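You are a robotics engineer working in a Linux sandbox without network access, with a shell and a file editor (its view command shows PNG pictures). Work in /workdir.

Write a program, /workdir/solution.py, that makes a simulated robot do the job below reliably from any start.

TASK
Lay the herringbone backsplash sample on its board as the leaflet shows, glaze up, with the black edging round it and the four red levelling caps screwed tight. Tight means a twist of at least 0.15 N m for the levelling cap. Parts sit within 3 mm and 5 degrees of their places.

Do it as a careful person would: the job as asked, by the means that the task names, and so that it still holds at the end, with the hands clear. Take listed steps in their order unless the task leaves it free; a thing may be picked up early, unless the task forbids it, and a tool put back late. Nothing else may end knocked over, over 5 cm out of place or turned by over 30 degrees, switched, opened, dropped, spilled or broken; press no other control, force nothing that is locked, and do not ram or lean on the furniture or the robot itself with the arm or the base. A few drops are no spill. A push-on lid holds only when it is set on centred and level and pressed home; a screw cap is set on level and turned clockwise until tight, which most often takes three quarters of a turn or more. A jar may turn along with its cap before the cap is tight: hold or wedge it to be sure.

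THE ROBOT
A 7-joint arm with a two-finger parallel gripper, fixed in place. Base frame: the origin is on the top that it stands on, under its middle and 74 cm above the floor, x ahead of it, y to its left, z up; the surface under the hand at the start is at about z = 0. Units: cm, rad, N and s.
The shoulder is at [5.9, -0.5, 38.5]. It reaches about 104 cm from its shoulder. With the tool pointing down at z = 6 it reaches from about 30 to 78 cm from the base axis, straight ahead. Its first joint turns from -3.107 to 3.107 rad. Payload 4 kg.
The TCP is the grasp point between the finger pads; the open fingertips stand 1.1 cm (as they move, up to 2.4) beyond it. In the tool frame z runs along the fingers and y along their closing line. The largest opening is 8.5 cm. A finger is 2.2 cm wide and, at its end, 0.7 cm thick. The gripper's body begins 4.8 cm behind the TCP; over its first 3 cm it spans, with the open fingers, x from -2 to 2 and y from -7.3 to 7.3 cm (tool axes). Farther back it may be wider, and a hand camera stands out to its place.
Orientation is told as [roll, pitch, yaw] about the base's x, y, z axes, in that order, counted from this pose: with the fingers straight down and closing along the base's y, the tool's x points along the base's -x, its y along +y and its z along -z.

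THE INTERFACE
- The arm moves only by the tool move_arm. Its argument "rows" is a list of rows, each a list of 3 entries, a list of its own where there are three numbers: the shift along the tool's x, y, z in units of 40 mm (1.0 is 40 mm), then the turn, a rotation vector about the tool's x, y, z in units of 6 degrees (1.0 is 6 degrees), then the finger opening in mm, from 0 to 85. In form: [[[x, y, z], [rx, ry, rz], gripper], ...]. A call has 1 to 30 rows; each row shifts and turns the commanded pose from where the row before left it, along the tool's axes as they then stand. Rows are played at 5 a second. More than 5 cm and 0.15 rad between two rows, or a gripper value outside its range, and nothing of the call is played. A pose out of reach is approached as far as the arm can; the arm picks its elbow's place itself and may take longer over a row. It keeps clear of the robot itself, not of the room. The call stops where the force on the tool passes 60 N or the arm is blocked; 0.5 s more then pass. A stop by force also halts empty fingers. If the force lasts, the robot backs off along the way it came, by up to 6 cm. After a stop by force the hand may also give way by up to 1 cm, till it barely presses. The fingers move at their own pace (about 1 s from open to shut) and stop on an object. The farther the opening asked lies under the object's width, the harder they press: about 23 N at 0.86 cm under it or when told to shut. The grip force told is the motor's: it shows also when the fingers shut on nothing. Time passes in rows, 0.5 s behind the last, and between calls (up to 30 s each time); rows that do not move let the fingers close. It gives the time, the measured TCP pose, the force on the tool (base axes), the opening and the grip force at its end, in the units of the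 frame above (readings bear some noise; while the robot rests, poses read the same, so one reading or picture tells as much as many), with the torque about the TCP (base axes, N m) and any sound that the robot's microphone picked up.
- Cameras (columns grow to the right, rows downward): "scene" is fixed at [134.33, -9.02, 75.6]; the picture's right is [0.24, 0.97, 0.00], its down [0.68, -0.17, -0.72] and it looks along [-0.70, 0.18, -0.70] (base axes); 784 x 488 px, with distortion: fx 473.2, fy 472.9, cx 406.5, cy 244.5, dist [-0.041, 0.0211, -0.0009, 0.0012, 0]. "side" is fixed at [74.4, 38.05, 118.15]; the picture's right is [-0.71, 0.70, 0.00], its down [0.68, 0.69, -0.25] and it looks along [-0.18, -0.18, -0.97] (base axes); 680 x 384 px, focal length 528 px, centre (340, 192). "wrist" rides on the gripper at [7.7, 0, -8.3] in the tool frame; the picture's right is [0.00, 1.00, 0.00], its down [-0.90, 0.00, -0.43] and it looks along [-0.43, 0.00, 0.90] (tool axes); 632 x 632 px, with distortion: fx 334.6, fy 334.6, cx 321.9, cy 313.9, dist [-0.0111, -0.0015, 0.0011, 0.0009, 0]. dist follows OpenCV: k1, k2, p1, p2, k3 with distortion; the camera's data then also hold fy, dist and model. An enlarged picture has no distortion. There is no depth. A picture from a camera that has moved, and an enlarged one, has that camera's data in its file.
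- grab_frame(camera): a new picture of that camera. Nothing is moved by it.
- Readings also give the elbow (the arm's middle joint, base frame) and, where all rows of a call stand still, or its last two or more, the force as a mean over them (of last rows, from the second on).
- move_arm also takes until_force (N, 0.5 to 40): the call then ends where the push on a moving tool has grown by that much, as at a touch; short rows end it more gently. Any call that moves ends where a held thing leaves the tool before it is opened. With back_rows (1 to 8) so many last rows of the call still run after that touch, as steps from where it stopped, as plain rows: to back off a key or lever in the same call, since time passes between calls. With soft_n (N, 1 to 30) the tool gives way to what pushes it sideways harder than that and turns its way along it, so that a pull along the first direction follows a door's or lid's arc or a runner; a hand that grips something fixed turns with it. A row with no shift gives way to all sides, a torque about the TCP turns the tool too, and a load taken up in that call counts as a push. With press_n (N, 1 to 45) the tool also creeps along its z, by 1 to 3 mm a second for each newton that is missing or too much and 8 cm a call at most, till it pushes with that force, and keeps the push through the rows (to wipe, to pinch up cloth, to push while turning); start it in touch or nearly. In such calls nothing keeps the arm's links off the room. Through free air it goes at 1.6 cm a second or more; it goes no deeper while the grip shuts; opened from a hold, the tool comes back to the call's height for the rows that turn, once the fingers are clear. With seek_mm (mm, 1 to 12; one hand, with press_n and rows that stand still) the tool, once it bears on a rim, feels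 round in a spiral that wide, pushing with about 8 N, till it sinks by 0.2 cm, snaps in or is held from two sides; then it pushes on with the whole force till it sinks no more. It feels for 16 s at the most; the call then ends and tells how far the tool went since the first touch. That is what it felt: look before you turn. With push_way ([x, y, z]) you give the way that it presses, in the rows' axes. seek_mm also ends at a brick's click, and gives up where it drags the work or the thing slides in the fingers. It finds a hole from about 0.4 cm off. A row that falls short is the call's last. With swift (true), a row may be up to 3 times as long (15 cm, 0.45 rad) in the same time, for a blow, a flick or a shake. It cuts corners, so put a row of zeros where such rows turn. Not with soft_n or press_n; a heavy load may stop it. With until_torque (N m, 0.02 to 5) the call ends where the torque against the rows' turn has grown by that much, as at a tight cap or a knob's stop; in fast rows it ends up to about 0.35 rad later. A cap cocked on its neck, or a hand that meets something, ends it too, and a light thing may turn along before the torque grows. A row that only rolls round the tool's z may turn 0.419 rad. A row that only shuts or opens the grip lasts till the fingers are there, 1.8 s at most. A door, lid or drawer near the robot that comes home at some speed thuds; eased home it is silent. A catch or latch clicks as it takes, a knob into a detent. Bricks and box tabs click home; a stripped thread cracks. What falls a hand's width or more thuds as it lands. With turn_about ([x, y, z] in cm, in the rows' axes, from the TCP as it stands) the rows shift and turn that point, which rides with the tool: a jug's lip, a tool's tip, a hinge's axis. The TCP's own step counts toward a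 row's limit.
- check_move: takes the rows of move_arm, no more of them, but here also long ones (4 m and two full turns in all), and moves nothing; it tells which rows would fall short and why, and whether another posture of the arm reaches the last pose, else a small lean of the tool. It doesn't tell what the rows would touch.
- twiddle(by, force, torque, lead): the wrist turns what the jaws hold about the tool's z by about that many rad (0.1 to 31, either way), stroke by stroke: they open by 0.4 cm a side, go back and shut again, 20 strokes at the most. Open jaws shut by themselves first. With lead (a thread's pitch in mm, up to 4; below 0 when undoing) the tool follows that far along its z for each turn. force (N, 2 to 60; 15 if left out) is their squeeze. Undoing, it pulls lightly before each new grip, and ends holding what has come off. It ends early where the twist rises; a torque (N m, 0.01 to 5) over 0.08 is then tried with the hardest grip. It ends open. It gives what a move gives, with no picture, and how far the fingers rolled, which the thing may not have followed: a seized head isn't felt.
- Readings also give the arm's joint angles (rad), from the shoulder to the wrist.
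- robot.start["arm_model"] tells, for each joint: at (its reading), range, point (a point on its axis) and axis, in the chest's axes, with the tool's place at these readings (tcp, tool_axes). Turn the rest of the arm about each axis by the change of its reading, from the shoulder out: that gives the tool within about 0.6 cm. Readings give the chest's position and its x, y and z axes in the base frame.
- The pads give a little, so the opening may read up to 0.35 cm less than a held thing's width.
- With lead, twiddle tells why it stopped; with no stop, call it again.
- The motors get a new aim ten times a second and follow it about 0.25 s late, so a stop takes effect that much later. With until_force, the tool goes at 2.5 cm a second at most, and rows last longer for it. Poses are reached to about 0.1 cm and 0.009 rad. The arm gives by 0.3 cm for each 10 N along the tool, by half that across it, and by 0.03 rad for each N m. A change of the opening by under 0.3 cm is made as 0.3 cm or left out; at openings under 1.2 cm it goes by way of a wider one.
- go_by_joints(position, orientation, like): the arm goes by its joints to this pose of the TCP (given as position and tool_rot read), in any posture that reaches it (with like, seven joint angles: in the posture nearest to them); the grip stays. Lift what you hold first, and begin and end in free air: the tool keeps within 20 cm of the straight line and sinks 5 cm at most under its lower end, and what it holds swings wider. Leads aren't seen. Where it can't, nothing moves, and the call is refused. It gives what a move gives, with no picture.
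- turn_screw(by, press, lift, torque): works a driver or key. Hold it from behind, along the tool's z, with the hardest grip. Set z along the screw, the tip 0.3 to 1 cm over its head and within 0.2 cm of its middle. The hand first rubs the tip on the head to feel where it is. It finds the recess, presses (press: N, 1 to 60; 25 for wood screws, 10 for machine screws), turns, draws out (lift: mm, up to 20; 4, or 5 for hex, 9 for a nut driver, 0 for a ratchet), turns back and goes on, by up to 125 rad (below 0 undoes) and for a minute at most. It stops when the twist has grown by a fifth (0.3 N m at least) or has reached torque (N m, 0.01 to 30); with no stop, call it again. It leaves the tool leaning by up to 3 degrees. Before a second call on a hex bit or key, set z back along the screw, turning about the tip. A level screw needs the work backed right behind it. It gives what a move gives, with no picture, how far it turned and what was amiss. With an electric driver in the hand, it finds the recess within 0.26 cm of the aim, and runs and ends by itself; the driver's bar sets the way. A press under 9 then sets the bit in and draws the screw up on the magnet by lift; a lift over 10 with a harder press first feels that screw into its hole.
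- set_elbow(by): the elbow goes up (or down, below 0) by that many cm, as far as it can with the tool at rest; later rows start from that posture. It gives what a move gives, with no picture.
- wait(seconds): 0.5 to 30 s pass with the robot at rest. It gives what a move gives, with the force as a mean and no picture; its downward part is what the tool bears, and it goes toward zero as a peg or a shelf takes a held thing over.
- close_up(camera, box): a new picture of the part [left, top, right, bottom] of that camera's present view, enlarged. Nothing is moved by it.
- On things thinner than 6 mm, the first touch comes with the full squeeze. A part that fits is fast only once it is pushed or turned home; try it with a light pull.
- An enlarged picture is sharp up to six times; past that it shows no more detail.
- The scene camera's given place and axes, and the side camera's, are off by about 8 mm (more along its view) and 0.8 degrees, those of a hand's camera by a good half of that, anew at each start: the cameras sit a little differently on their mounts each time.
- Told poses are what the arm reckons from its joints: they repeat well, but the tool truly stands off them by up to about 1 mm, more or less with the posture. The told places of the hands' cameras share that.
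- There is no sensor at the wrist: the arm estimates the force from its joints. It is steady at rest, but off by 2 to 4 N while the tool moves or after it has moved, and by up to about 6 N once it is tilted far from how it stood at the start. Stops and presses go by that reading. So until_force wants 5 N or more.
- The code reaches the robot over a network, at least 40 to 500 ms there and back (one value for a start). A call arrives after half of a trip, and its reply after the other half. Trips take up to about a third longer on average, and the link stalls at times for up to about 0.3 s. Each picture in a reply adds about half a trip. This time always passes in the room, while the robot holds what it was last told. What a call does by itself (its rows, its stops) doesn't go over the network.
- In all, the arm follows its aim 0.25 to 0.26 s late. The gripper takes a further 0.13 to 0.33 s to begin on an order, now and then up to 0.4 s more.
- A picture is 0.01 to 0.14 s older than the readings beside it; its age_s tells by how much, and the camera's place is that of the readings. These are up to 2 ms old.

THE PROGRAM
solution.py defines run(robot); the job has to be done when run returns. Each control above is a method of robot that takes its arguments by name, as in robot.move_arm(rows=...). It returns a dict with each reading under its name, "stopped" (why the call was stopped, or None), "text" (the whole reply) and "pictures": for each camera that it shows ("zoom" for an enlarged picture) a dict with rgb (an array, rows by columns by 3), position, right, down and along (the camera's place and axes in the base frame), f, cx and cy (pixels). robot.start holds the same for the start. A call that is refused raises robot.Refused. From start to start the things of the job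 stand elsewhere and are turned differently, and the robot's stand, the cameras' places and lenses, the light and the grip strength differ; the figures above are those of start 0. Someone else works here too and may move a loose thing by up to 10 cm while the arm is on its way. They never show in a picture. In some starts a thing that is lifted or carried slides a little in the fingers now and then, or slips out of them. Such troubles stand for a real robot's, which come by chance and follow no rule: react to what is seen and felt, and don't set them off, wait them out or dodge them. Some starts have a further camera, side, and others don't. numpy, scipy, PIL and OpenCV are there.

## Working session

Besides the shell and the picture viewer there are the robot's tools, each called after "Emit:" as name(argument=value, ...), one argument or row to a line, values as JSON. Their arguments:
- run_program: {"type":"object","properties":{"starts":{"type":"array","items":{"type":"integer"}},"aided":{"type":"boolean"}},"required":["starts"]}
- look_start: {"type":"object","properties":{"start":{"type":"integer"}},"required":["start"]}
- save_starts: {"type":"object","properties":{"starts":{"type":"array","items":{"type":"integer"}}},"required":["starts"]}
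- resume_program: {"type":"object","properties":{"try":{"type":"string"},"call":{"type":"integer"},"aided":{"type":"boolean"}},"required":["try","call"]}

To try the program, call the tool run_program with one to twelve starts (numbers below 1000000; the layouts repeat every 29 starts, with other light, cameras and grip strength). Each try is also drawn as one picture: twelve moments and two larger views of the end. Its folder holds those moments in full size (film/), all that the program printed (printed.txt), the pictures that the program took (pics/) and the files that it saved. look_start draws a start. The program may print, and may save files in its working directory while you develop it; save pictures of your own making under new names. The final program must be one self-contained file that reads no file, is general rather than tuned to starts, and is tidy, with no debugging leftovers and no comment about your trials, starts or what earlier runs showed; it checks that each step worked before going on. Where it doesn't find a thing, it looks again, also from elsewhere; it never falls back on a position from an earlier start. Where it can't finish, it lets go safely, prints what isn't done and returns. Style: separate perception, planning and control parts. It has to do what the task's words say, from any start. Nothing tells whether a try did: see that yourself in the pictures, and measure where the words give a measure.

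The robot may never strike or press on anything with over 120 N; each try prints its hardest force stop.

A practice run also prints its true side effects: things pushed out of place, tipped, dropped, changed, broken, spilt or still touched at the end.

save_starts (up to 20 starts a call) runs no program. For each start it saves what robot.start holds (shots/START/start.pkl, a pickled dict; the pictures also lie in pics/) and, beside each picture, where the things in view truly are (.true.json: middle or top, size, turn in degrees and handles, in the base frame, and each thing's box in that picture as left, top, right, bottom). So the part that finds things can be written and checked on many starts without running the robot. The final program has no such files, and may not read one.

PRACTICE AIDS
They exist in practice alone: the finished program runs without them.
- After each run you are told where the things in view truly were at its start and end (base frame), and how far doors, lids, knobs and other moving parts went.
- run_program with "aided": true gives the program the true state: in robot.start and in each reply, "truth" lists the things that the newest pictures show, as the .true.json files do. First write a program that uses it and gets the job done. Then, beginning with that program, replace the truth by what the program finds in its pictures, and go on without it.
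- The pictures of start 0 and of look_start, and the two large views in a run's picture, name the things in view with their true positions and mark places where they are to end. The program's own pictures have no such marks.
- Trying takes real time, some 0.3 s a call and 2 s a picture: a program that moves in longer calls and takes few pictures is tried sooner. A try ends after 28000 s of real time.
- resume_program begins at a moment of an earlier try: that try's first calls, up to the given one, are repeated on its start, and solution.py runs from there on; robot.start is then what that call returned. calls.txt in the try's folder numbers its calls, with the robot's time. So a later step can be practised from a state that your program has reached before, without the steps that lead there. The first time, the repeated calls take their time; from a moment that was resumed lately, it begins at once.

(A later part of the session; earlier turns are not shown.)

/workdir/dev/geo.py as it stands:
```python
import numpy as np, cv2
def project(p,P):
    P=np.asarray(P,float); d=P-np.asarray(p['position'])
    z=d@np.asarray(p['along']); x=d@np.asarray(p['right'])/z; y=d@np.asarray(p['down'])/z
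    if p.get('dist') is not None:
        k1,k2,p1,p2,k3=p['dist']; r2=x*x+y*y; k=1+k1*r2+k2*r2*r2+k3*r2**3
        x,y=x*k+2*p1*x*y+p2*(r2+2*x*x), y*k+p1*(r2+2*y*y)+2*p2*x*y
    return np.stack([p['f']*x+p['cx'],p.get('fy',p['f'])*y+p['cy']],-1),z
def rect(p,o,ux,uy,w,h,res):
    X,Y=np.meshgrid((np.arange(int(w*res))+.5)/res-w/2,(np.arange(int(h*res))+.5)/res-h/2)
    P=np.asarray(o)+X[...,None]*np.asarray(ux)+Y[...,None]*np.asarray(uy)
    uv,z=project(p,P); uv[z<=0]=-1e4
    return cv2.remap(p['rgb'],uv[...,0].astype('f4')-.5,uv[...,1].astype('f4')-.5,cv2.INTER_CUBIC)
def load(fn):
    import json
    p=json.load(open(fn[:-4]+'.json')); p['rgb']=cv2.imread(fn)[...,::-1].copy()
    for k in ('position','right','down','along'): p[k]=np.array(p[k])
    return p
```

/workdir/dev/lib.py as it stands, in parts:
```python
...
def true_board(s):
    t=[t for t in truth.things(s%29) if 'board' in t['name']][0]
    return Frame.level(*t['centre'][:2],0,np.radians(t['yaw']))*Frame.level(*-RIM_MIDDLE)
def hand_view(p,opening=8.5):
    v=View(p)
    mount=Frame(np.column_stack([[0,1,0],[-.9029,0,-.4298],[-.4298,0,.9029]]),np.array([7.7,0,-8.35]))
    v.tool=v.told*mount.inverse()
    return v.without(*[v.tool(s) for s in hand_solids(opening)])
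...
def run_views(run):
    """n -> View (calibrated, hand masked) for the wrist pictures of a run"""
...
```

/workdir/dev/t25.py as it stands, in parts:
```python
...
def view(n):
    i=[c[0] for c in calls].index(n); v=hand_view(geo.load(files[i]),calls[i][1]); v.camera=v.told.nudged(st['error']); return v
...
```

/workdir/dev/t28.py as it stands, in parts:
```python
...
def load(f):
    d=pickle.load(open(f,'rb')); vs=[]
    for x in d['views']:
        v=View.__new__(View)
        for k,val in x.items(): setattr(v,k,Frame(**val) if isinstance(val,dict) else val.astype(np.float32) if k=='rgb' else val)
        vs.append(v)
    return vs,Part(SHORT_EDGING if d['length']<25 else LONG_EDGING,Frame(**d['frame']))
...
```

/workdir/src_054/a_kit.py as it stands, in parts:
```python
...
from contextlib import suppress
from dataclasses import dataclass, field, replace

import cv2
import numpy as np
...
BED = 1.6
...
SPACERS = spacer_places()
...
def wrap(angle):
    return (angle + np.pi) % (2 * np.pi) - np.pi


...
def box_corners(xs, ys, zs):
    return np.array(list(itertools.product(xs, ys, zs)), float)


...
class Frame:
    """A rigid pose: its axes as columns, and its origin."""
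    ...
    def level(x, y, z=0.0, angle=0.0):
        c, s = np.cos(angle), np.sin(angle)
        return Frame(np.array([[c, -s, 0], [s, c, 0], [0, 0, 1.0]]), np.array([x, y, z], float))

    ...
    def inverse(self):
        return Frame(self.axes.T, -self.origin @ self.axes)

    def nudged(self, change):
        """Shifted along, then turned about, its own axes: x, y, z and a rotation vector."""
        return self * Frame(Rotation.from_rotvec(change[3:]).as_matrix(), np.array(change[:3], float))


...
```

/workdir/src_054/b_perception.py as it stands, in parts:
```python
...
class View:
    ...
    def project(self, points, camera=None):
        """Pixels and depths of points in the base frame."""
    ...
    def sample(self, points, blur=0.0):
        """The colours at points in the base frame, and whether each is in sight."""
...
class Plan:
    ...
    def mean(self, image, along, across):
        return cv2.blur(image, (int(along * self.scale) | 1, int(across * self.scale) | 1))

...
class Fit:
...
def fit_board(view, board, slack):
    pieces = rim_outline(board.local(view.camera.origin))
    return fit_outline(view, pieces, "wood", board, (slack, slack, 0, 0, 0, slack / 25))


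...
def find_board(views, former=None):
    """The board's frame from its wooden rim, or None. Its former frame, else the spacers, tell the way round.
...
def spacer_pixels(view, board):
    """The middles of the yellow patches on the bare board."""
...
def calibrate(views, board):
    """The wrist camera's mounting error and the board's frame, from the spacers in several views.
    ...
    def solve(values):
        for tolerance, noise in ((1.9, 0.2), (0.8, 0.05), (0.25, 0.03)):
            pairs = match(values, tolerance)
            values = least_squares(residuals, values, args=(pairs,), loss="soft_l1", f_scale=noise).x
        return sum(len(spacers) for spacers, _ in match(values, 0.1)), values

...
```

```bash
cd /workdir; grep -n "^def \|^class \|    def " src/b_perception.py; sed -n '/^def board_edges\|^def rim_/,/^def find_leaflet/p' src/b_perception.py | head -5; head -57 runs/056_start3026/log.txt | grep -v "^ *#" | cut -c1-200 | head -14;  head -57 runs/056_start3028/log.txt | cut -c1-200 | sed -n 18,57p
```

```text
5:class View:
8:    def __init__(self, picture):
18:    def project(self, points, camera=None):
30:    def sample(self, points, blur=0.0):
40:    def without(self, *solids):
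54:def hand_solids(opening):
66:def shades(rgb):
72:class Plan:
75:    def __init__(self, view, height, scale, centre=None, radius=None):
86:    def point(self, column, row, angle=0.0):
91:    def turned(self, image, angle):
97:    def shifted(self, image, along, across):
101:    def mean(self, image, along, across):
104:    def disc(self, diameter):
107:    def peaks(self, score, least, angle):
114:def best_apart(candidates, length, width):
125:def edge_strength(colour, step):
140:def side_pieces(start, end, normal, count):
147:def box_outline(kind, eye, held=False):
164:def cap_outline(eye):
166:    def off_axis(point, height):
182:def rim_outline(eye):
195:class Fit:
201:def fit_outline(view, pieces, colour, frame, spread, searched=(0, 1, 5)):
254:def search_grid(strength, step, slopes, spread, searched):
268:def fit_part(view, kind, frame, spread, searched=(0, 1, 5)):
274:def fit_resting(view, kind, frame, slack):
280:def fit_board(view, board, slack):
285:def board_is_at(view, board):
294:def face_and_ground(view, kind, frame):
307:def is_grey(shade):
311:def is_red(shade):
315:def tile_colour(view, kind, frame):
327:def find_tiles(view, **region):
359:def is_edging(view, kind, frame, astray=False):
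364:    def patch(along, across):
385:def find_edgings(view, **region):
411:def find_caps(view, **region):
429:def overlaps(one, other):
434:def find_parts(views, board, shapes=FINDERS):
440:def merge_sightings(sightings):
458:def fit_in_space(views, kind, frame):
466:    def misses(change):
473:def find_stray(views, kind, near, known, board):
481:    def is_known(view, frame):
509:def is_propped(kind, frame, known, board):
517:def looks_same(view, one, other):
528:def settled(kind, frame):
536:def find_stray_cap(views, near, known, board):
554:    def frame_of(values):
558:    def mismatch(values):
582:def end_matches(view, edging, sign):
605:def edging_roll(views, edging):
611:def fit_held(view, kind, expected):
618:    def fit(spread, searched):
629:def is_in_place(view, part):
642:def find_board(views, former=None):
678:def spacer_pixels(view, board):
692:def calibrate(views, board):
697:    def residuals(values, pairs):
705:    def match(values, tolerance):
715:    def solve(values):
727:def find_leaflet(views, board):
734:    def likeness(poses, stride):
762:class Table:
765:    def __init__(self, views, board, leaflet, parts):
788:    def _read(self, image, points):
793:    def room(self, points):
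797:    def clutter_distance(self, points):
def rim_outline(eye):
    """Of each strip of the board's rim, the upper edge that is turned away from the eye."""
    middle, pieces = np.array([*RIM_MIDDLE, RIM_TOP - 0.03]), []
    for axis, sign in itertools.product((0, 1), (-1, 1)):
        outward, along = np.eye(3)[axis] * sign, np.eye(3)[1 - axis] * RIM_INSIDE[1 - axis]
> survey 
 > sweep  0
 = sweep -> [9] 
 = find_board  -> (57.53 20.79 0.00|135.2) [4.0s]
 = find_leaflet  -> (50.53 1.79 0.00|43.3) [4.3s]
 > calibrate 
  = find_board  -> (57.59 19.17 0.00|-44.8) 
  = calibrate  -> [[0.194, -0.21, 0.447, -0.002, -0.004, -0.002], (57.43 20.64 0.00|-44.8), 187] [1.0s]
  = fit_board view27 (57.43 20.64 0.00|-44.8) 0.200 -> Fit(57.22 20.42 0.00|-44.7) s0.67/0.82 
 = find_leaflet  -> (50.93 1.39 0.00|43.3) [3.9s]
 > take_stock 
     white half tile(51.12 46.83 0.00|34.2) 6.00
     green tile(67.43 -7.62 -0.00|135.7) 5.00
     green tile(74.72 -1.18 -0.00|124.9) 5.00
  #16 go_by t26 <27.13 45.38 41.96 h1.14 p0.50 r0.00> F[-0.5, -1.9, 0.4] M0.00 w8.51 q3 -0.03 q7 0.00  
  #17 pic wrist w8.51
  #18 go_by t28 <15.81 36.73 42.06 h1.31 p0.20 r0.00> F[-0.7, -0.8, 0.2] M-0.13 w8.51 q3 -0.13 q7 -0.01  
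  #19 pic wrist w8.51
 = sweep -> [9] 
 #20 pic scene w8.51
 = find_board  -> (50.29 5.76 -0.00|90.9) [4.0s]
 = find_leaflet  -> (32.79 4.26 0.00|-3.0) [4.6s]
 > calibrate 
  #21 move_ t42 <48.69 7.52 9.72 h-1.18 p-0.00 r-0.01> F[-1.7, -0.3, 0.5] M-0.03 w8.51 q3 0.37 q7 -0.88  
  #22 pic wrist w8.51
  #23 move_ t47 <49.32 5.13 14.62 h1.41 p0.00 r-0.01> F[-0.1, 0.1, 1.4] M-0.07 w8.51 q3 -0.32 q7 0.98  
  #24 pic wrist w8.51
  #25 move_ t50 <50.65 5.88 20.26 h0.11 p0.00 r-0.00> F[-0.4, -0.7, -0.5] M-0.11 w8.51 q3 0.01 q7 -0.01  
  #26 pic wrist w8.51
  = find_board  -> (50.70 6.46 -0.00|91.2) 
  = calibrate  -> [[-0.209, -0.769, -0.87, -0.003, -0.002, 0.008], (50.95 6.19 -0.00|90.7), 82] [1.1s]
  = calibrate  -> [[0.025, -0.73, -0.867, -0.002, -0.015, 0.031], (50.94 6.17 -0.00|89.2), 81] 
  = fit_board view26 (50.94 6.17 -0.00|89.2) 0.200 -> Fit(50.91 6.20 0.00|89.1) s1.00/0.88 
 = find_leaflet  -> (32.44 4.42 0.00|-2.5) [3.9s]
 > take_stock 
     white half tile(57.57 33.18 0.00|77.9) 7.00
     green half tile(37.37 32.31 -0.00|165.7) 5.83
     white tile(66.46 -24.17 0.00|131.8) 5.00
     white half tile(68.53 20.54 0.00|74.1) 5.00
     green half tile(46.23 27.22 -0.00|-4.1) 5.00
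     levelling cap(47.47 34.04 -0.00|0.0) 5.00
     levelling cap(27.61 32.62 -0.00|0.0) 5.00
     long edging(35.76 50.86 -0.00|174.6) 4.55
     short edging(47.13 41.22 -0.00|177.0) 4.15
     white tile(56.55 -34.51 0.00|88.7) 4.00
     green tile(49.57 -21.14 -0.00|90.9) 4.00
     green tile(40.50 -17.35 -0.00|101.8) 4.00
     green tile(33.86 -35.96 -0.00|26.8) 4.00
     white tile(56.67 -21.22 0.00|86.4) 3.00
     green tile(44.39 -38.61 -0.00|86.1) 3.00
     levelling cap(65.17 34.70 -0.00|0.0) 3.00
     levelling cap(67.05 42.48 -0.00|0.0) 3.00
     white tile(60.13 -46.07 0.00|51.5) 2.72
     short edging(55.43 45.92 -0.00|178.6) 2.10
```

```bash
cd /workdir && sed -n '1,52p;182,292p;642,726p' src/b_perception.py; ls runs/056_start3028/pics | head -30; cat dev/lib.py
```

```text
# ======================================================================================================
# Perception
# ======================================================================================================

class View:
    """A picture, the camera that took it, and the pixels that are hidden by things near the camera."""

    def __init__(self, picture):
        self.rgb = np.asarray(picture["rgb"], np.float32)
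        left, _, right = np.linalg.svd(np.column_stack([picture[k] for k in ("right", "down", "along")]))
        self.told = self.camera = Frame(left @ right, np.array(picture["position"], float))
        self.focal = np.array([picture["f"], picture.get("fy", picture["f"])])
        self.middle = np.array([picture["cx"], picture["cy"]]) - 0.5
        self.distortion = np.array(picture.get("dist", np.zeros(5)), float)
        self.open = np.full(self.rgb.shape[:2], 255, np.uint8)
        self.tool = None

    def project(self, points, camera=None):
        """Pixels and depths of points in the base frame."""
        x, y, depth = np.moveaxis((camera or self.camera).local(points), -1, 0)
        x, y = x / np.maximum(depth, 0.3), y / np.maximum(depth, 0.3)
        k1, k2, p1, p2, k3 = self.distortion
        r2 = np.minimum(x * x + y * y, 2.5)
        gain = 1 + r2 * (k1 + r2 * (k2 + r2 * k3))
        cx, cy = np.clip(x, -1.5, 1.5), np.clip(y, -1.5, 1.5)
        bent = np.stack([x * gain + 2 * p1 * cx * cy + p2 * (r2 + 2 * cx * cx),
                         y * gain + p1 * (r2 + 2 * cy * cy) + 2 * p2 * cx * cy], axis=-1)
        return bent * self.focal + self.middle, depth

    def sample(self, points, blur=0.0):
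        """The colours at points in the base frame, and whether each is in sight."""
        points = np.asarray(points, float)
        pixels, depth = self.project(points.reshape(len(points), -1, 3))
        pixels = np.where(depth[..., None] > 0.3, np.clip(pixels, -9, 9999), -9).astype(np.float32)
        rgb = cv2.GaussianBlur(self.rgb, (0, 0), blur) if blur > 0.3 else self.rgb
        colours = cv2.remap(rgb, pixels, None, cv2.INTER_LINEAR, borderMode=cv2.BORDER_REPLICATE)
        seen = cv2.remap(self.open, pixels, None, cv2.INTER_LINEAR) == 255
        return colours.reshape(points.shape), seen.reshape(points.shape[:-1])

    def without(self, *solids):
        """This view with the convex solids, given by their corners, masked out."""
        view = copy.copy(self)
        view.open = self.open.copy()
        for corners in solids:
            local = self.camera.local(corners)
            near, far = local[local[:, 2] < 0.5], local[local[:, 2] >= 0.5]
            cuts = [a + (b - a) * (0.5 - a[2]) / (b[2] - a[2]) for a in near for b in far]
            if len(far):
                pixels = self.project(self.camera(np.vstack([far, *cuts])))[0]
                cv2.fillConvexPoly(view.open, cv2.convexHull(np.clip(pixels, -3e4, 3e4).astype(np.int32)), 0)
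        return view

def rim_outline(eye):
    """Of each strip of the board's rim, the upper edge that is turned away from the eye."""
    middle, pieces = np.array([*RIM_MIDDLE, RIM_TOP - 0.03]), []
    for axis, sign in itertools.product((0, 1), (-1, 1)):
        outward, along = np.eye(3)[axis] * sign, np.eye(3)[1 - axis] * RIM_INSIDE[1 - axis]
        beyond = (eye - middle) @ outward - RIM_INSIDE[axis] - RIM_WIDTH / 2
        edge = middle + outward * (RIM_INSIDE[axis] + (RIM_WIDTH if beyond < 0 else 0))
        if abs(beyond) < 1.3 * (eye[2] - RIM_TOP):
            pieces += side_pieces(edge - along, edge + along, outward * (1 if beyond < 0 else -1), 10)
    return pieces


@dataclass
class Fit:
    frame: Frame
    support: float  # the share of the outline in sight that was found where the frame puts it
    sighted: float  # the share of the outline in sight


def fit_outline(view, pieces, colour, frame, spread, searched=(0, 1, 5)):
    """Moves a frame till the outline lies on the picture's edges.

    `spread` tells how far each of its six freedoms may be off. Those in `searched` are tried out on a
    grid first; a robust least-squares fit of all of them follows.
    """
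    if len(pieces) < 4:
        return Fit(frame, 0.0, 0.0)
    points, normals = (np.array(part) for part in zip(*pieces))
    spread, change = np.array(spread, float), np.zeros(6)
    for searching in (True, False):
        now = frame.nudged(change)
        world, outward, middles = now(points), normals @ now.axes.T, points.mean(axis=1)
        pixels = view.project(now(middles))[0]
        across = (view.project(world[:, -1])[0] - view.project(world[:, 0])[0])[:, ::-1] * [1, -1]
        per_cm = ((view.project(now(middles) + 0.02 * outward)[0] - pixels) * across).sum(axis=1) / 0.02
        across /= np.where(np.abs(per_cm) < 1e-6, 1e-6, per_cm)[:, None]
        slopes = np.stack([((view.project(frame.nudged(change + 1e-3 * unit)(middles))[0] - pixels)
                            * across).sum(axis=1) / 1e-3 for unit in np.eye(6)], axis=1)
        slopes = np.clip(slopes, -25, 25)
        grain = float(np.clip(np.median(np.linalg.norm(across, axis=1)), 0.04, 0.3))
        step, reach = grain / 2, 0.2 + 4 * grain
        if searching:
            reach += np.percentile(np.abs(slopes[:, searched]) @ spread[list(searched)], 90)
        offsets = np.arange(-round(reach / step), round(reach / step) + 1) * step
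        colours, seen = view.sample(world[:, None] + offsets[None, :, None, None] * outward[:, None, None])
        profile, seen = colours.mean(axis=2), seen.all(axis=2)
        rise = sum(np.roll(profile, -k, axis=1) - np.roll(profile, k, axis=1) for k in (1, 2, 3)) / 3
        strength = edge_strength(colour, rise) / (profile.mean(axis=(1, 2))[:, None] + 30)
        seen = cv2.erode(seen.astype(np.uint8), np.ones((1, 7)), borderValue=0) > 0
        strength = (strength * seen).astype(np.float32)
        rows, window, start = np.arange(len(points)), 0.06 + 1.5 * grain, np.zeros(6)
        if searching:
            start, coarseness = search_grid(strength, step, slopes, spread, searched)
            window += coarseness
        expected = slopes @ start
        nearby = np.abs(offsets - expected[:, None]) <= window
        peak = np.clip(np.argmax(strength * nearby, axis=1), 1, len(offsets) - 2)
        before, at, after = (strength[rows, peak + k] for k in (-1, 0, 1))
        found = offsets[peak] + step * np.clip((after - before) / (2 * (2 * at - before - after) + 1e-6), -1, 1)
        sighted = (seen | ~nearby).all(axis=1) & nearby.any(axis=1)
        usable = sighted & (at > 0.035) & (at >= np.maximum(before, after))
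        noise, move = 0.02 + 0.5 * grain, start
        for _ in range(8):
            weights = usable / (noise ** 2 + (found - slopes @ move) ** 2)
            prior = 1 / np.maximum(spread, 1e-5) ** 2
            move = np.linalg.solve(slopes.T * weights @ slopes + np.diag(prior),
                                   slopes.T * weights @ found - prior * change)
        change = change + move
    agreeing = usable & (np.abs(found - slopes @ move) < 0.05 + grain)
    return Fit(frame.nudged(change), agreeing.sum() / max(sighted.sum(), 4), sighted.mean())


def search_grid(strength, step, slopes, spread, searched):
    """The change of the searched freedoms that puts most of an outline on edges, and the grid's pitch."""
    sway = np.percentile(np.abs(slopes), 90, axis=0) * spread
    pitch = max(2 * step, sway[list(searched)].max() / 12)
    axes = [np.linspace(-1, 1, 2 * int(np.ceil(sway[i] / pitch)) + 1) * spread[i] if i in searched else [0.0]
            for i in range(6)]
    grid = np.stack(np.meshgrid(*axes), axis=-1).reshape(-1, 6)
    votes = cv2.dilate(strength / (strength + 0.2), np.ones((1, int(1.5 * pitch / step) | 1)))
    index = np.clip(np.rint(grid @ slopes.T / step).astype(int) + votes.shape[1] // 2, 0, votes.shape[1] - 1)
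    score = votes[np.arange(len(votes)), index].mean(axis=1)
    score -= 0.01 * np.linalg.norm(grid / np.maximum(spread, 1e-5), axis=1)
    return grid[np.argmax(score)], pitch


def fit_part(view, kind, frame, spread, searched=(0, 1, 5)):
    eye = frame.local(view.camera.origin)
    pieces = cap_outline(eye) if kind is CAP else box_outline(kind, eye)
    return fit_outline(view, pieces, kind.colour, frame, spread, searched)


def fit_resting(view, kind, frame, slack):
    """Fits a part that lies level, up to `slack` from the frame."""
    turn = 0.0 if kind is CAP else min(0.12, 2 * slack / kind.length)
    return fit_part(view, kind, frame, (slack, slack, 0, 0, 0, turn))


def fit_board(view, board, slack):
    pieces = rim_outline(board.local(view.camera.origin))
    return fit_outline(view, pieces, "wood", board, (slack, slack, 0, 0, 0, slack / 25))


def board_is_at(view, board):
    """Whether what a view shows of the rim is where the frame puts it."""
    fit = fit_board(view, board, 0.5)
    shift = np.linalg.norm(fit.frame.origin - board.origin)
    return fit.sighted < 0.12 or (fit.support > 0.45 and shift < 0.25)


# --------------------------------------------------------------------------------------------- parts
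def find_board(views, former=None):
    """The board's frame from its wooden rim, or None. Its former frame, else the spacers, tell the way round.

    Before the camera is calibrated, the board may seem to lie somewhat nearer or farther than it does.
    """
    best, nearnesses = None, (0,) if former else (0, -1.5, 1.5, -3, 3)
    for told, nearer in itertools.product(views, nearnesses):
        view = copy.copy(told)
        view.camera = told.camera.nudged([0, 0, nearer, 0, 0, 0])
        plan = Plan(view, RIM_TOP, 2)
        warmth = np.ascontiguousarray(plan.shades[..., 2] - plan.shades[..., 1], np.float32)
        warmth = cv2.morphologyEx(warmth, cv2.MORPH_TOPHAT, plan.disc(3))
        warmth = (np.clip(warmth / 0.25, 0, 1) * plan.seen).astype(np.float32)
        x, y = RIM_INSIDE + RIM_WIDTH / 2
        candidates = []
        for angle in np.radians(np.arange(0, 180, 3)):
            turned = plan.turned(warmth, angle)
            long = plan.mean(cv2.dilate(turned, np.ones((3, 1))), 2 * x, 0)
            short = plan.mean(cv2.dilate(turned, np.ones((1, 3))), 0, 2 * y)
            strips = [plan.shifted(long, 0, sign * y) for sign in (-1, 1)]
            strips += [plan.shifted(short, sign * x, 0) for sign in (-1, 1)]
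            score = (np.min(strips, axis=0) + np.mean(strips, axis=0)) / 2 - plan.mean(turned, 2 * x - 3, 2 * y - 3)
            candidates += plan.peaks(score, 0.35, angle)
        for _, middle in best_apart(candidates, 10, 10)[:3]:
            fit = fit_board(view, middle * Frame.level(*-RIM_MIDDLE), 1.2)
            if fit.support > 0.6 and fit.sighted > 0.6:
                other = fit.frame * Frame.level(*2 * RIM_MIDDLE, 0, np.pi)
                likely = [np.mean(shades(view.sample(b(SPACERS))[0])[:, 2]) for b in (fit.frame, other)]
                score = fit.support * fit.sighted + abs(likely[0] - likely[1])
                if former:
                    likely = [np.cos(b.angle - former.angle) for b in (fit.frame, other)]
                if best is None or score > best[0]:
                    best = score, (fit.frame, other)[int(np.argmax(likely))]


def spacer_pixels(view, board):
    """The middles of the yellow patches on the bare board."""
    bed, seen = view.sample(board(SPACERS + [1.5, 1.5, BED - SPACER_HEIGHT]))
    if seen.sum() < 4:
        return np.zeros((0, 2))
    r, g, b = np.moveaxis((view.rgb + 3) / (np.median(bed[seen], axis=0) + 3), -1, 0)
    yellow = ((r - b) > 0.4 * (r + b)) & (g > 0.55 * r) & (r > 0.2)
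    count, labels, stats, middles = cv2.connectedComponentsWithStats(yellow.astype(np.uint8))
    cut = set(labels[cv2.erode(view.open, np.ones((5, 5)), borderValue=0) == 0])
    scale = view.focal[0] / view.camera.origin[2]
    return np.array([middles[i] for i in range(1, count)
                     if i not in cut and 0.15 < stats[i, cv2.CC_STAT_AREA] / scale ** 2 < 3]).reshape(-1, 2)


def calibrate(views, board):
    """The wrist camera's mounting error and the board's frame, from the spacers in several views.

    Also gives the number of spacers that agree with the result.
    """
    def residuals(values, pairs):
        frame = board * Frame.level(values[6], values[7], 0, values[8])
        misses = [values[:6] / [0.5, 0.5, 0.5, 0.01, 0.01, 0.01] * 0.02]
        for view, (spacers, pixels) in zip(views, pairs):
            drawn, depth = view.project(frame(spacers), view.told.nudged(values[:6]))
            misses.append(((drawn - pixels) * depth[:, None] / view.focal * np.minimum(1, 20 / depth[:, None])).ravel())
        return np.concatenate(misses)

    def match(values, tolerance):
        frame, pairs = board * Frame.level(values[6], values[7], 0, values[8]), []
        for view, pixels in zip(views, patches):
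            drawn, depth = view.project(frame(SPACERS), view.told.nudged(values[:6]))
            pixels = np.vstack([pixels, [[1e5, 1e5]]])
            gaps = np.linalg.norm(drawn[:, None] - pixels, axis=2) * depth[:, None] / view.focal[0]
            near = gaps.min(axis=1) < tolerance
            pairs.append((SPACERS[near], pixels[gaps.argmin(axis=1)[near]]))
        return pairs

    def solve(values):
        for tolerance, noise in ((1.9, 0.2), (0.8, 0.05), (0.25, 0.03)):
            pairs = match(values, tolerance)
            values = least_squares(residuals, values, args=(pairs,), loss="soft_l1", f_scale=noise).x
        return sum(len(spacers) for spacers, _ in match(values, 0.1)), values

    patches = [spacer_pixels(view, board) for view in views]
    guesses = [np.zeros(9)] + [1.8 * sign * np.eye(9)[index] for index in (2, 6, 7) for sign in (-1, 1)]
    agreeing, values = max(map(solve, guesses), key=lambda result: result[0])
    return values[:6], board * Frame.level(values[6], values[7], 0, values[8]), agreeing


000_scene.json
000_scene.png
000_side.json
000_side.png
000_wrist.json
000_wrist.png
004_wrist.json
004_wrist.png
006_wrist.json
006_wrist.png
008_wrist.json
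008_wrist.png
011_wrist.json
011_wrist.png
013_wrist.json
013_wrist.png
015_wrist.json
015_wrist.png
018_wrist.json
018_wrist.png
020_wrist.json
020_wrist.png
022_wrist.json
022_wrist.png
023_scene.json
023_scene.png
026_wrist.json
026_wrist.png
028_wrist.json
028_wrist.png
import glob,sys,time
sys.path.insert(0,'/workdir/dev')
for _f in sorted(glob.glob('/workdir/src/*.py')): exec(compile(open(_f).read(),_f,'exec'))
import geo,truth
NAMES={'white tile':WHITE,'green tile':GREEN,'white half tile':WHITE_HALF,'green half tile':GREEN_HALF,'long black edging':LONG_EDGING,'short black edging':SHORT_EDGING}
def true_parts(s):
    out=[]
    for t in truth.things(s%29):
        if t['name'] in NAMES: out.append(Part(NAMES[t['name']],Frame.level(*t['centre'][:2],0,np.radians(t['yaw']))))
    return out
def true_board(s):
    t=[t for t in truth.things(s%29) if 'board' in t['name']][0]
    return Frame.level(*t['centre'][:2],0,np.radians(t['yaw']))*Frame.level(*-RIM_MIDDLE)
def hand_view(p,opening=8.5):
    v=View(p)
    mount=Frame(np.column_stack([[0,1,0],[-.9029,0,-.4298],[-.4298,0,.9029]]),np.array([7.7,0,-8.35]))
    v.tool=v.told*mount.inverse()
    return v.without(*[v.tool(s) for s in hand_solids(opening)])
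def fs(f): return '(%.2f %.2f %.2f | %.1f)'%(*f.origin,np.degrees(f.angle))
import pickle,re,os
def run_views(run):
    """n -> View (calibrated, hand masked) for the wrist pictures of a run"""
    d=f'/workdir/runs/{run}'; st=sorted(glob.glob(d+'/stock*.pkl')); err=pickle.load(open(st[0],'rb'))['error'] if st else np.zeros(6)
    calls=[(int(m[1]),float(m[2])) for m in re.finditer(r'#(\d+) pic wrist w([\d.]+)',open(d+'/log.txt').read())]
    files=[f for f in sorted(glob.glob(d+'/pics/*_wrist.png'),key=lambda f:int(os.path.basename(f).split('_')[0])) if not os.path.basename(f).startswith('000')]
    class Lazy(dict):
        def __missing__(self,n):
            i=[c[0] for c in calls].index(n); v=hand_view(geo.load(files[i]),calls[i][1]); v.camera=v.told.nudged(err); v.n=n; return v
    L=Lazy(); L.ns=[c[0] for c in calls]; L.widths=dict(calls); assert len(files)==len(calls),(len(files),len(calls)); return L
def stock(run):
    s=pickle.load(open(sorted(glob.glob(f'/workdir/runs/{run}/stock*.pkl'),key=lambda f:int(re.findall(r'\d+',f)[-1]))[0],'rb'))
    K={k.name:k for k in (*TILES,LONG_EDGING,SHORT_EDGING,CAP)}
    return Frame(**s['board']),Frame(**s['leaflet']),[Part(K[n],Frame(**f)) for n,f in s['loose']],s
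def draw_fit(view,kind,frame,size=300,pad=1.2):
    eye=frame.local(view.camera.origin); P=cap_outline(eye) if kind is CAP else box_outline(kind,eye)
    c=view.project(frame(part_corners(kind,pad)))[0]; lo,hi=c.min(0),c.max(0); z=size/(hi-lo).max()
    M=np.array([[z,0,-lo[0]*z],[0,z,-lo[1]*z]]); im=view.rgb*(0.6+0.4*(view.open[...,None]>0))
    im=cv2.warpAffine(im.astype(np.uint8)[...,::-1].copy(),M,(size,size),flags=cv2.INTER_CUBIC)
    for pts,_ in P:
        for u in view.project(frame(pts[[0,3,6]]))[0]: cv2.circle(im,tuple(np.rint((u-lo)*z).astype(int).tolist()),1,(255,0,255),-1)
    return im

def resumed_views(run,base):
    """n -> View for a resumed run (pictures aligned from the end)"""
    d=f'/workdir/runs/{run}'; err=stock(base)[3]['error']
    calls=[(int(m[1]),float(m[2])) for m in re.finditer(r'#(\d+) pic wrist w([\d.]+)',open(d+'/log.txt').read())]
    files=sorted(glob.glob(d+'/pics/*_wrist.png'),key=lambda f:int(os.path.basename(f).split('_')[0]))
    out={}
    for (n,w),f in zip(calls[::-1],files[::-1]):
        v=hand_view(geo.load(f),w); v.camera=v.told.nudged(err); v.n=n; v.file=f; out[n]=v
    return out
```

```bash
cd /workdir && cat > dev/t50.py <<'E'
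from lib import *
rows=[]
for run in sys.argv[1:]:
    V=run_views(run); ns=V.ns[9:12]; b=true_board(int(run.split('start')[1])); ims=[]
    for n in ns:
        v=V[n]; v.camera=v.told; im=v.rgb.astype(np.uint8)[...,::-1].copy()
        for u in spacer_pixels(v,b): cv2.circle(im,tuple(np.rint(u).astype(int).tolist()),9,(255,0,255),1)
        for u in v.project(b(SPACERS))[0]: cv2.circle(im,tuple(np.rint(u).astype(int).tolist()),2,(255,0,0),-1)
        ims.append(cv2.resize(im,(500,500),interpolation=cv2.INTER_AREA))
    rows.append(np.hstack(ims))
cv2.imwrite('o.png',np.vstack(rows))
E
cd dev && python3 t50.py 056_start3026 056_start3028
```

```text
(no output)
```

View /workdir/dev/o.png

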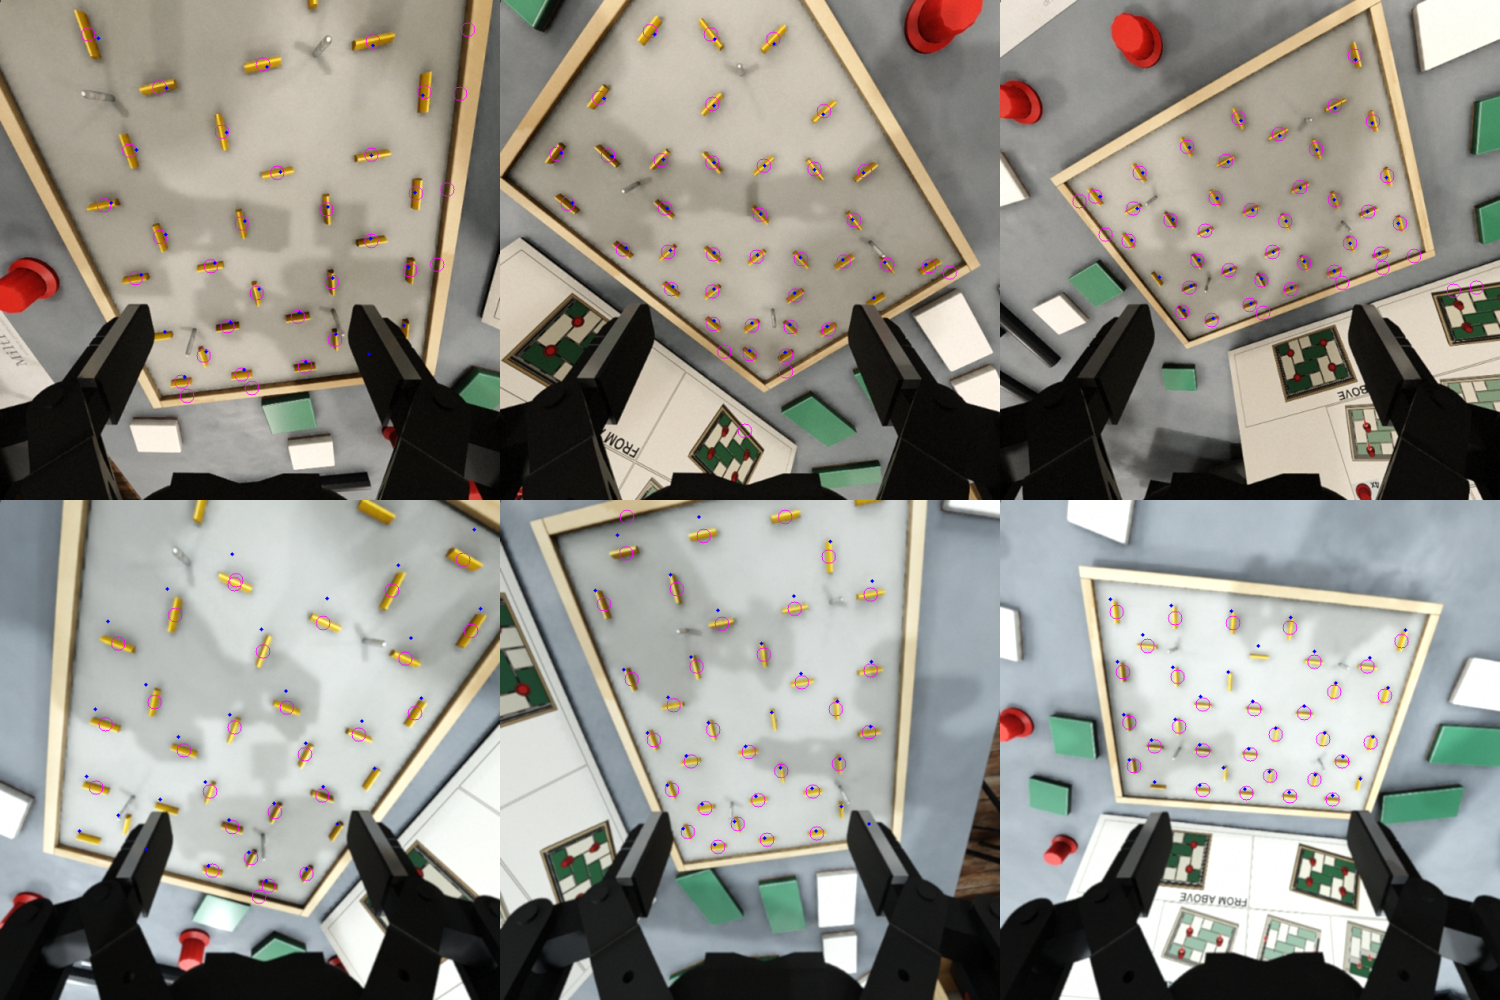

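```bash
cd /workdir/dev && cat > t51.py <<'E'
from lib import *
for run in sys.argv[1:]:
    V=run_views(run); b=true_board(int(run.split('start')[1])); ims=[]
    print(run,[len(spacer_pixels(V[n],b)) for n in V.ns[:12]])
    for n in V.ns[:9]:
        v=V[n]; px,d=v.project(b(SPACERS)); 
        if (v.sample(b(SPACERS))[1]).sum()<20: continue
        im=v.rgb.astype(np.uint8)[...,::-1].copy(); c=px.mean(0); z=2.2
        M=np.array([[z,0,230-c[0]*z],[0,z,200-c[1]*z]]); im=cv2.warpAffine(im,M,(460,400),flags=cv2.INTER_CUBIC)
        for u in spacer_pixels(v,b): cv2.circle(im,tuple(np.rint(M@[*u,1]).astype(int).tolist()),9,(255,0,255),1)
        ims.append(im)
cv2.imwrite('o.png',np.hstack(ims[:3]))
E
python3 t51.py 056_start3026 056_start3027 056_start3028; sed -n 66,70p ../src/b_perception.py; grep -h "= calibrate" ../runs/0*/log.txt | sed 's/.*), //' | tr '\n' ' '
```

```text
056_start3026 [25, 51, 29, 71, 37, 62, 35, 0, 2, 34, 37, 42]
056_start3027 [44, 170, 43, 141, 38, 187, 51, 162, 16, 28, 38, 43]
056_start3028 [1, 0, 0, 9, 1, 3, 6, 0, 3, 28, 33, 31]
def shades(rgb):
    """Lightness, greenness and yellowness, as logarithms so that differences ignore the exposure."""
    r, g, b = np.moveaxis(np.log(rgb + 12), -1, 0)
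    return np.stack([(r + g + b) / 3, g - r, (r + g) / 2 - b], axis=-1)

96]  231]  180]  170]  188]  188]  149]  154]  179]  207]  199]  169]  176]  232]  161] [1.2s] 204] [1.3s] 160] [1.2s] 210] [1.0s] 181] [1.0s] 211] [1.1s] 104] [1.1s] 123] [1.1s] 156] [1.2s] 193] [1.5s] 122] [1.3s] 204] [1.3s] 172] [1.2s] 141] [1.5s] 193] [1.2s] 192]  194] [1.1s] 221] [1.2s] 233]  204] [1.1s] 191] [1.1s] 126] [1.1s] 188] [1.4s] 187] [1.0s] 227] [1.2s] 82] [1.1s] 81]  187] [1.2s] 165] [1.2s] 
```

View /workdir/dev/o.png

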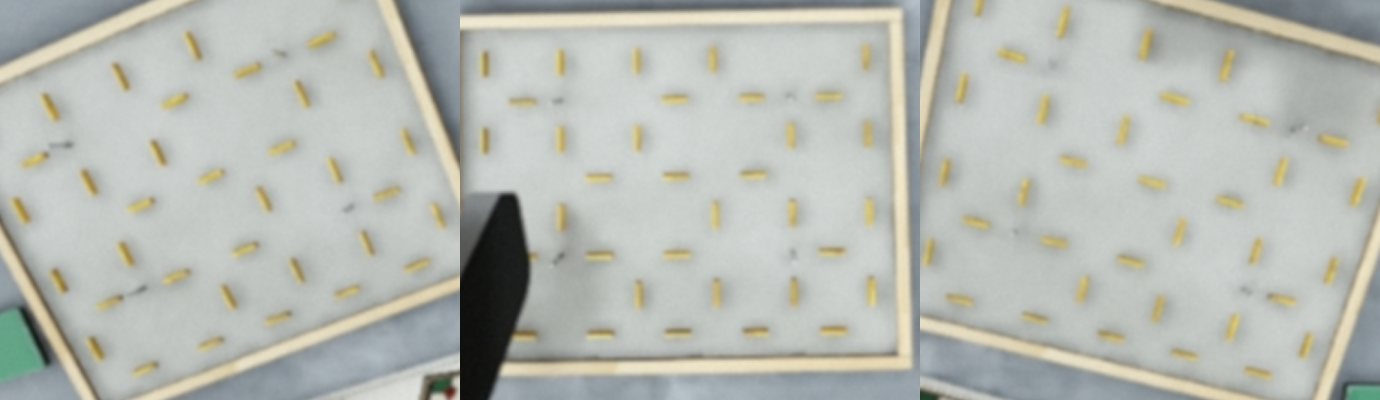

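```bash
cd /workdir && python3 - <<'E'
p='src/b_perception.py'; s=open(p).read()
old=s[s.index("    bed, seen = view.sample(board(SPACERS + [1.5"):s.index("    count, labels, stats, middles = cv2.connectedComponentsWithStats(yellow")]
new='''    def yellowness(rgb):
        r, g, b = np.moveaxis((rgb + 3) / (np.median(field[seen], axis=0) + 3), -1, 0)
        return (r - b) / (r + b) * (g > 0.55 * r) * (r > 0.2)

    field, seen = view.sample(board(box_corners(np.arange(-12, 12, 0.2), np.arange(-9, 9, 0.2), (BED,))))
    if seen.mean() < 0.15:
        return np.zeros((0, 2))
    yellow = yellowness(view.rgb) > 0.6 * np.percentile(yellowness(field[seen]), 98)
'''
s=s.replace(old,new.replace('field','bed'))
old='''    agreeing, values = max(map(solve, guesses), key=lambda result: result[0])
'''
new='''    best = max(map(solve, guesses), key=itemgetter(0))
    other_way_round = solve(best[1] + np.pi * np.eye(9)[8])  # only the row by the long edging tells them apart
    agreeing, values = max(best, other_way_round, key=itemgetter(0))
'''
assert old in s; s=s.replace(old,new); open(p,'w').write(s)
p='src/a_kit.py'; s=open(p).read()
s=s.replace("from dataclasses import dataclass, field, replace\n","from dataclasses import dataclass, field, replace\nfrom operator import itemgetter\n"); open(p,'w').write(s)
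E
grep -n "key=lambda [a-z_]*: -\?[a-z_]*\[[0-9]\]" src/*.py
cat > dev/t52.py <<'E'
# calibration regression on all whole runs
from lib import *
from multiprocessing import Pool
old={}; exec(open('/workdir/src_054/a_kit.py').read()+open('/workdir/src_054/b_perception.py').read(),old)
def views_of(run):
    fs_=sorted(glob.glob(f'/workdir/runs/{run}/pics/*_wrist.png'),key=lambda f:int(os.path.basename(f).split('_')[0]))
    return [hand_view(geo.load(f)) for f in fs_[1:13]]
def job(run):
    V=views_of(run); b=true_board(int(run.split('start')[1])); far,near=V[:9],V[9:12]
    g=find_board(near[2:]); flip=np.cos(g.angle-b.angle)<0
    e0,b0,n0=old['calibrate'](near+far,old['Frame'](b.axes,b.origin))
    e1,b1,n1=calibrate(near+far,g); e2,b2,n2=calibrate(near+far,g*Frame.level(0,1.9,0,np.pi))
    near[2].camera=near[2].told.nudged(e1); f=fit_board(near[2],b1,0.2); r=b1.inverse()*f.frame
    d=lambda x:'%5.2f %5.2f %5.2f'%(*(x.origin-b.origin)[:2],np.degrees(wrap(x.angle-b.angle)))
    return '%s %s old %s %3d | new %s %3d | flipped start %5.2f %3d | rim %.2f %5.2f %5.2f %5.2f'%(run,'FLIP' if flip else '    ',d(b0),n0,d(b1),n1,np.degrees(wrap(b2.angle-b1.angle)),n2,f.support,*r.origin[:2],np.degrees(r.angle))
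runs=[r for r in sorted(os.listdir('/workdir/runs')) if r[:3] in (sys.argv[1:] or ('017','018','019','023','035','036','055','056'))]
with Pool(os.cpu_count()) as p:
    for l in p.imap(job,runs): print(l,flush=True)
E
cd dev; nproc; OMP_NUM_THREADS=1 python3 t52.py
```

```text
src/b_perception.py:117:    for score, frame in sorted(candidates, key=lambda c: -c[0]):
2
017_start2031      old -0.09  0.13 -0.17 201 | new -0.09  0.13 -0.14 284 | flipped start  0.00 283 | rim 1.00  0.03  0.02  0.04
017_start2040      old  0.01 -0.09  0.21 207 | new  0.01 -0.10  0.21 291 | flipped start  0.00 291 | rim 1.00  0.04  0.01  0.03
017_start2052      old  0.02 -0.10 -0.11 140 | new  0.01 -0.10 -0.07 277 | flipped start  0.00 275 | rim 1.00 -0.03  0.04  0.10multiprocessing.pool.RemoteTraceback: 
"""
Traceback (most recent call last):
  File "/workdir/dev/t52.py", line 10, in job
    g=find_board(near[2:]); flip=np.cos(g.angle-b.angle)<0
                                        ^^^^^^^
AttributeError: 'NoneType' object has no attribute 'angle'
"""

The above exception was the direct cause of the following exception:

Traceback (most recent call last):
  File "/workdir/dev/t52.py", line 18, in <module>
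    for l in p.imap(job,runs): print(l,flush=True)
             ~~~~~~^^^^^^^^^^
AttributeError: 'NoneType' object has no attribute 'angle'
```

```bash
cd /workdir/dev && sed -i 's/g=find_board(near\[2:\]); flip=/g=find_board(near[2:]) or (print(run,"overview: none"),find_board(far))[1]; flip=/' t52.py && OMP_NUM_THREADS=1 timeout 570 python3 t52.py
```

```text
017_start2031      old -0.09  0.13 -0.17 201 | new -0.09  0.13 -0.14 284 | flipped start  0.00 283 | rim 1.00  0.03  0.02  0.04
017_start2040      old  0.01 -0.09  0.21 207 | new  0.01 -0.10  0.21 291 | flipped start  0.00 291 | rim 1.00  0.04  0.01  0.03
017_start2052      old  0.02 -0.10 -0.11 140 | new  0.01 -0.10 -0.07 277 | flipped start  0.00 275 | rim 1.00 -0.03  0.04  0.10
017_start2055      old -0.06 -0.10 -0.32 146 | new -0.06 -0.10 -0.27 282 | flipped start -0.00 283 | rim 1.00  0.02  0.04  0.03
018_start2902      old  0.14  0.11 -0.05 167 | new  0.15  0.11 -0.02 263 | flipped start -0.00 261 | rim 1.00 -0.00  0.02  0.00
018_start2903      old -0.09 -0.08 -0.01 209 | new -0.08 -0.08 -0.00 292 | flipped start  0.01 295 | rim 1.00  0.00  0.02  0.02
018_start2904      old  0.11  0.06  0.04 202 | new  0.11  0.06  0.05 262 | flipped start  0.02 268 | rim 1.00 -0.00  0.03  0.03
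018_start2905      old  0.16  0.03 -0.08  67 | new  0.13 -0.00 -0.01 294 | flipped start  0.01 294 | rim 1.00 -0.02 -0.01 -0.03
018_start2906      old  0.10  0.04 -0.54 162 | new  0.10  0.03 -0.52 298 | flipped start -0.00 297 | rim 1.00  0.05  0.04  0.07
018_start2907      old  0.04  0.08  0.00 213 | new  0.04  0.08  0.00 280 | flipped start -0.00 286 | rim 1.00  0.01  0.05  0.06
019_start2908      old  0.04 -0.04 -0.44 164 | new  0.04 -0.04 -0.43 260 | flipped start -0.00 261 | rim 1.00 -0.00  0.03  0.01
019_start2909      old -0.08 -0.06 -0.09 209 | new -0.08 -0.06 -0.07 288 | flipped start  0.00 290 | rim 1.00 -0.02  0.05  0.05
019_start2910      old -0.12  0.00  0.18 149 | new -0.12 -0.00  0.22 297 | flipped start  0.00 295 | rim 1.00 -0.01  0.05  0.03
019_start2911      old  0.13 -0.04 -0.17 216 | new  0.13 -0.04 -0.15 284 | flipped start  0.01 289 | rim 1.00  0.00  0.06  0.06
019_start2912      old  0.11  0.08 -0.42 180 | new  0.11  0.07 -0.40 287 | flipped start -0.00 288 | rim 1.00  0.02  0.03 -0.17
019_start2933      old -0.01 -0.10 -0.10 210 | new -0.01 -0.10 -0.09 275 | flipped start -0.00 281 | rim 1.00 -0.01  0.04  0.02
023_start2913      old  0.10 -0.02 -0.26 108 | new  0.08 -0.03 -0.27 226 | flipped start -0.00 224 | rim 1.00  0.03 -0.01 -0.00
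023_start2914      old -0.10  0.11  0.29 124 | new -0.09  0.10  0.33 292 | flipped start -0.00 289 | rim 1.00  0.03  0.02  0.02
023_start2915      old -0.13  0.01 -0.02 159 | new -0.12  0.01 -0.01 300 | flipped start  0.01 300 | rim 1.00 -0.01  0.05  0.11
023_start2916      old -0.01  0.07  0.01 216 | new -0.01  0.07 -0.00 266 | flipped start -0.00 269 | rim 1.00 -0.02 -0.03  0.02
023_start2917      old  0.08 -0.19 -0.18 131 | new  0.08 -0.20 -0.12 289 | flipped start  0.00 290 | rim 1.00  0.02  0.06  0.04
023_start2918      old -0.09 -0.05 -0.03 195 | new -0.09 -0.06 -0.03 296 | flipped start -0.00 298 | rim 1.00 -0.00  0.04  0.05
023_start2919      old -0.11  0.10 -0.14 175 | new -0.11  0.11 -0.10 289 | flipped start -0.00 290 | rim 1.00 -0.02  0.04  0.07
023_start2920      old -0.01 -0.10  0.46 134 | new -0.01 -0.11  0.47 280 | flipped start  0.00 286 | rim 1.00 -0.01 -0.01  0.04
035_start2921      old -0.07 -0.05 -0.03 219 | new -0.07 -0.06 -0.02 300 | flipped start -0.00 302 | rim 1.00  0.02  0.04  0.09
035_start2922      old  0.01 -0.13 -0.14 154 | new  0.01 -0.14 -0.13 284 | flipped start  0.00 285 | rim 1.00  0.03  0.03  0.07
035_start2923      old  0.08 -0.11 -0.29 242 | new  0.08 -0.11 -0.28 297 | flipped start -0.01 298 | rim 1.00 -0.01  0.05 -0.01
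035_start2924      old  0.06  0.09  0.06 231 | new  0.06  0.09  0.08 313 | flipped start  0.00 311 | rim 1.00 -0.04 -0.00  0.02
035_start2925      old -0.00 -0.08 -0.26 234 | new  0.01 -0.08 -0.24 288 | flipped start  0.00 288 | rim 1.00  0.02  0.01  0.01
036_start2900      old -0.03  0.16 -0.01 194 | new -0.02  0.16  0.01 288 | flipped start  0.00 285 | rim 1.00  0.04  0.05  0.03
036_start2901      old  0.04  0.00 -0.24 176 | new  0.04  0.00 -0.23 282 | flipped start  0.00 281 | rim 1.00  0.01  0.03  0.04
036_start2926      old -0.00  0.05 -0.13 168 | new -0.00  0.05 -0.16 276 | flipped start  0.00 280 | rim 1.00  0.01  0.03 -0.05
036_start2927      old -0.10 -0.02  0.15 137 | new -0.10 -0.02  0.16 272 | flipped start -0.00 271 | rim 1.00  0.00  0.02 -0.03
036_start2928      old -0.03  0.07  0.45 225 | new -0.03  0.07  0.43 297 | flipped start  0.01 295 | rim 1.00 -0.02  0.04  0.07
055_start3017      old  0.06 -0.00 -0.31 188 | new  0.06 -0.00 -0.27 290 | flipped start -0.00 289 | rim 1.00  0.01  0.05 -0.00
055_start3018      old  0.12  0.05  0.04 182 | new  0.12  0.05  0.05 264 | flipped start  0.01 264 | rim 1.00  0.01  0.05  0.00
055_start3019      old -0.05  0.21  0.06 187 | new -0.05  0.21  0.08 283 | flipped start  0.00 283 | rim 1.00  0.01  0.06  0.04
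055_start3020      old -0.18  0.05 -0.00 219 | new -0.18  0.05 -0.00 292 | flipped start -0.00 290 | rim 1.00  0.00  0.06  0.04
055_start3021      old -0.08 -0.07 -0.15 226 | new -0.08 -0.07 -0.14 294 | flipped start  0.00 293 | rim 1.00  0.02  0.04  0.07
055_start3022      old  0.02  0.19 -0.55 203 | new  0.03  0.19 -0.54 292 | flipped start  0.01 288 | rim 1.00  0.01  0.04  0.04
056_start3023      old -0.08  0.05 -0.04 194 | new -0.08  0.05 -0.02 279 | flipped start -0.00 276 | rim 1.00  0.00  0.03  0.03
056_start3024      old  0.01  0.12 -0.34 131 | new  0.00  0.13 -0.40 260 | flipped start  0.00 256 | rim 1.00  0.02  0.05  0.01
056_start3025      old -0.07  0.07 -0.17 197 | new -0.07  0.07 -0.16 296 | flipped start  0.01 294 | rim 1.00 -0.01  0.03  0.01
056_start3026 FLIP old  0.06  0.06  0.20 215 | new  0.06  0.06  0.22 294 | flipped start -0.00 294 | rim 1.00  0.01  0.03  0.05
056_start3027      old -0.02 -0.11 -0.17 233 | new -0.01 -0.11 -0.16 301 | flipped start  0.01 297 | rim 1.00  0.01  0.04  0.01
056_start3028      old -0.00  0.18 -0.28  85 | new  0.00  0.18 -0.33 273 | flipped start -0.00 274 | rim 1.00 -0.07  0.06 -0.04
056_start3029      old  0.13 -0.10 -0.16 188 | new  0.13 -0.10 -0.16 277 | flipped start  0.00 279 | rim 1.00  0.01  0.03 -0.05
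056_start3030      old  0.04  0.15  0.42 162 | new  0.05  0.15  0.44 280 | flipped start -0.00 275 | rim 1.00  0.02  0.03  0.01
017_start2055 overview: none
019_start2909 overview: none
019_start2912 overview: none
023_start2913 overview: none
023_start2917 overview: none
023_start2920 overview: none
035_start2923 overview: none
036_start2901 overview: none
056_start3023 overview: none
019_start2908 overview: none
019_start2911 overview: none
035_start2924 overview: none
036_start2900 overview: none
055_start3020 overview: none
```

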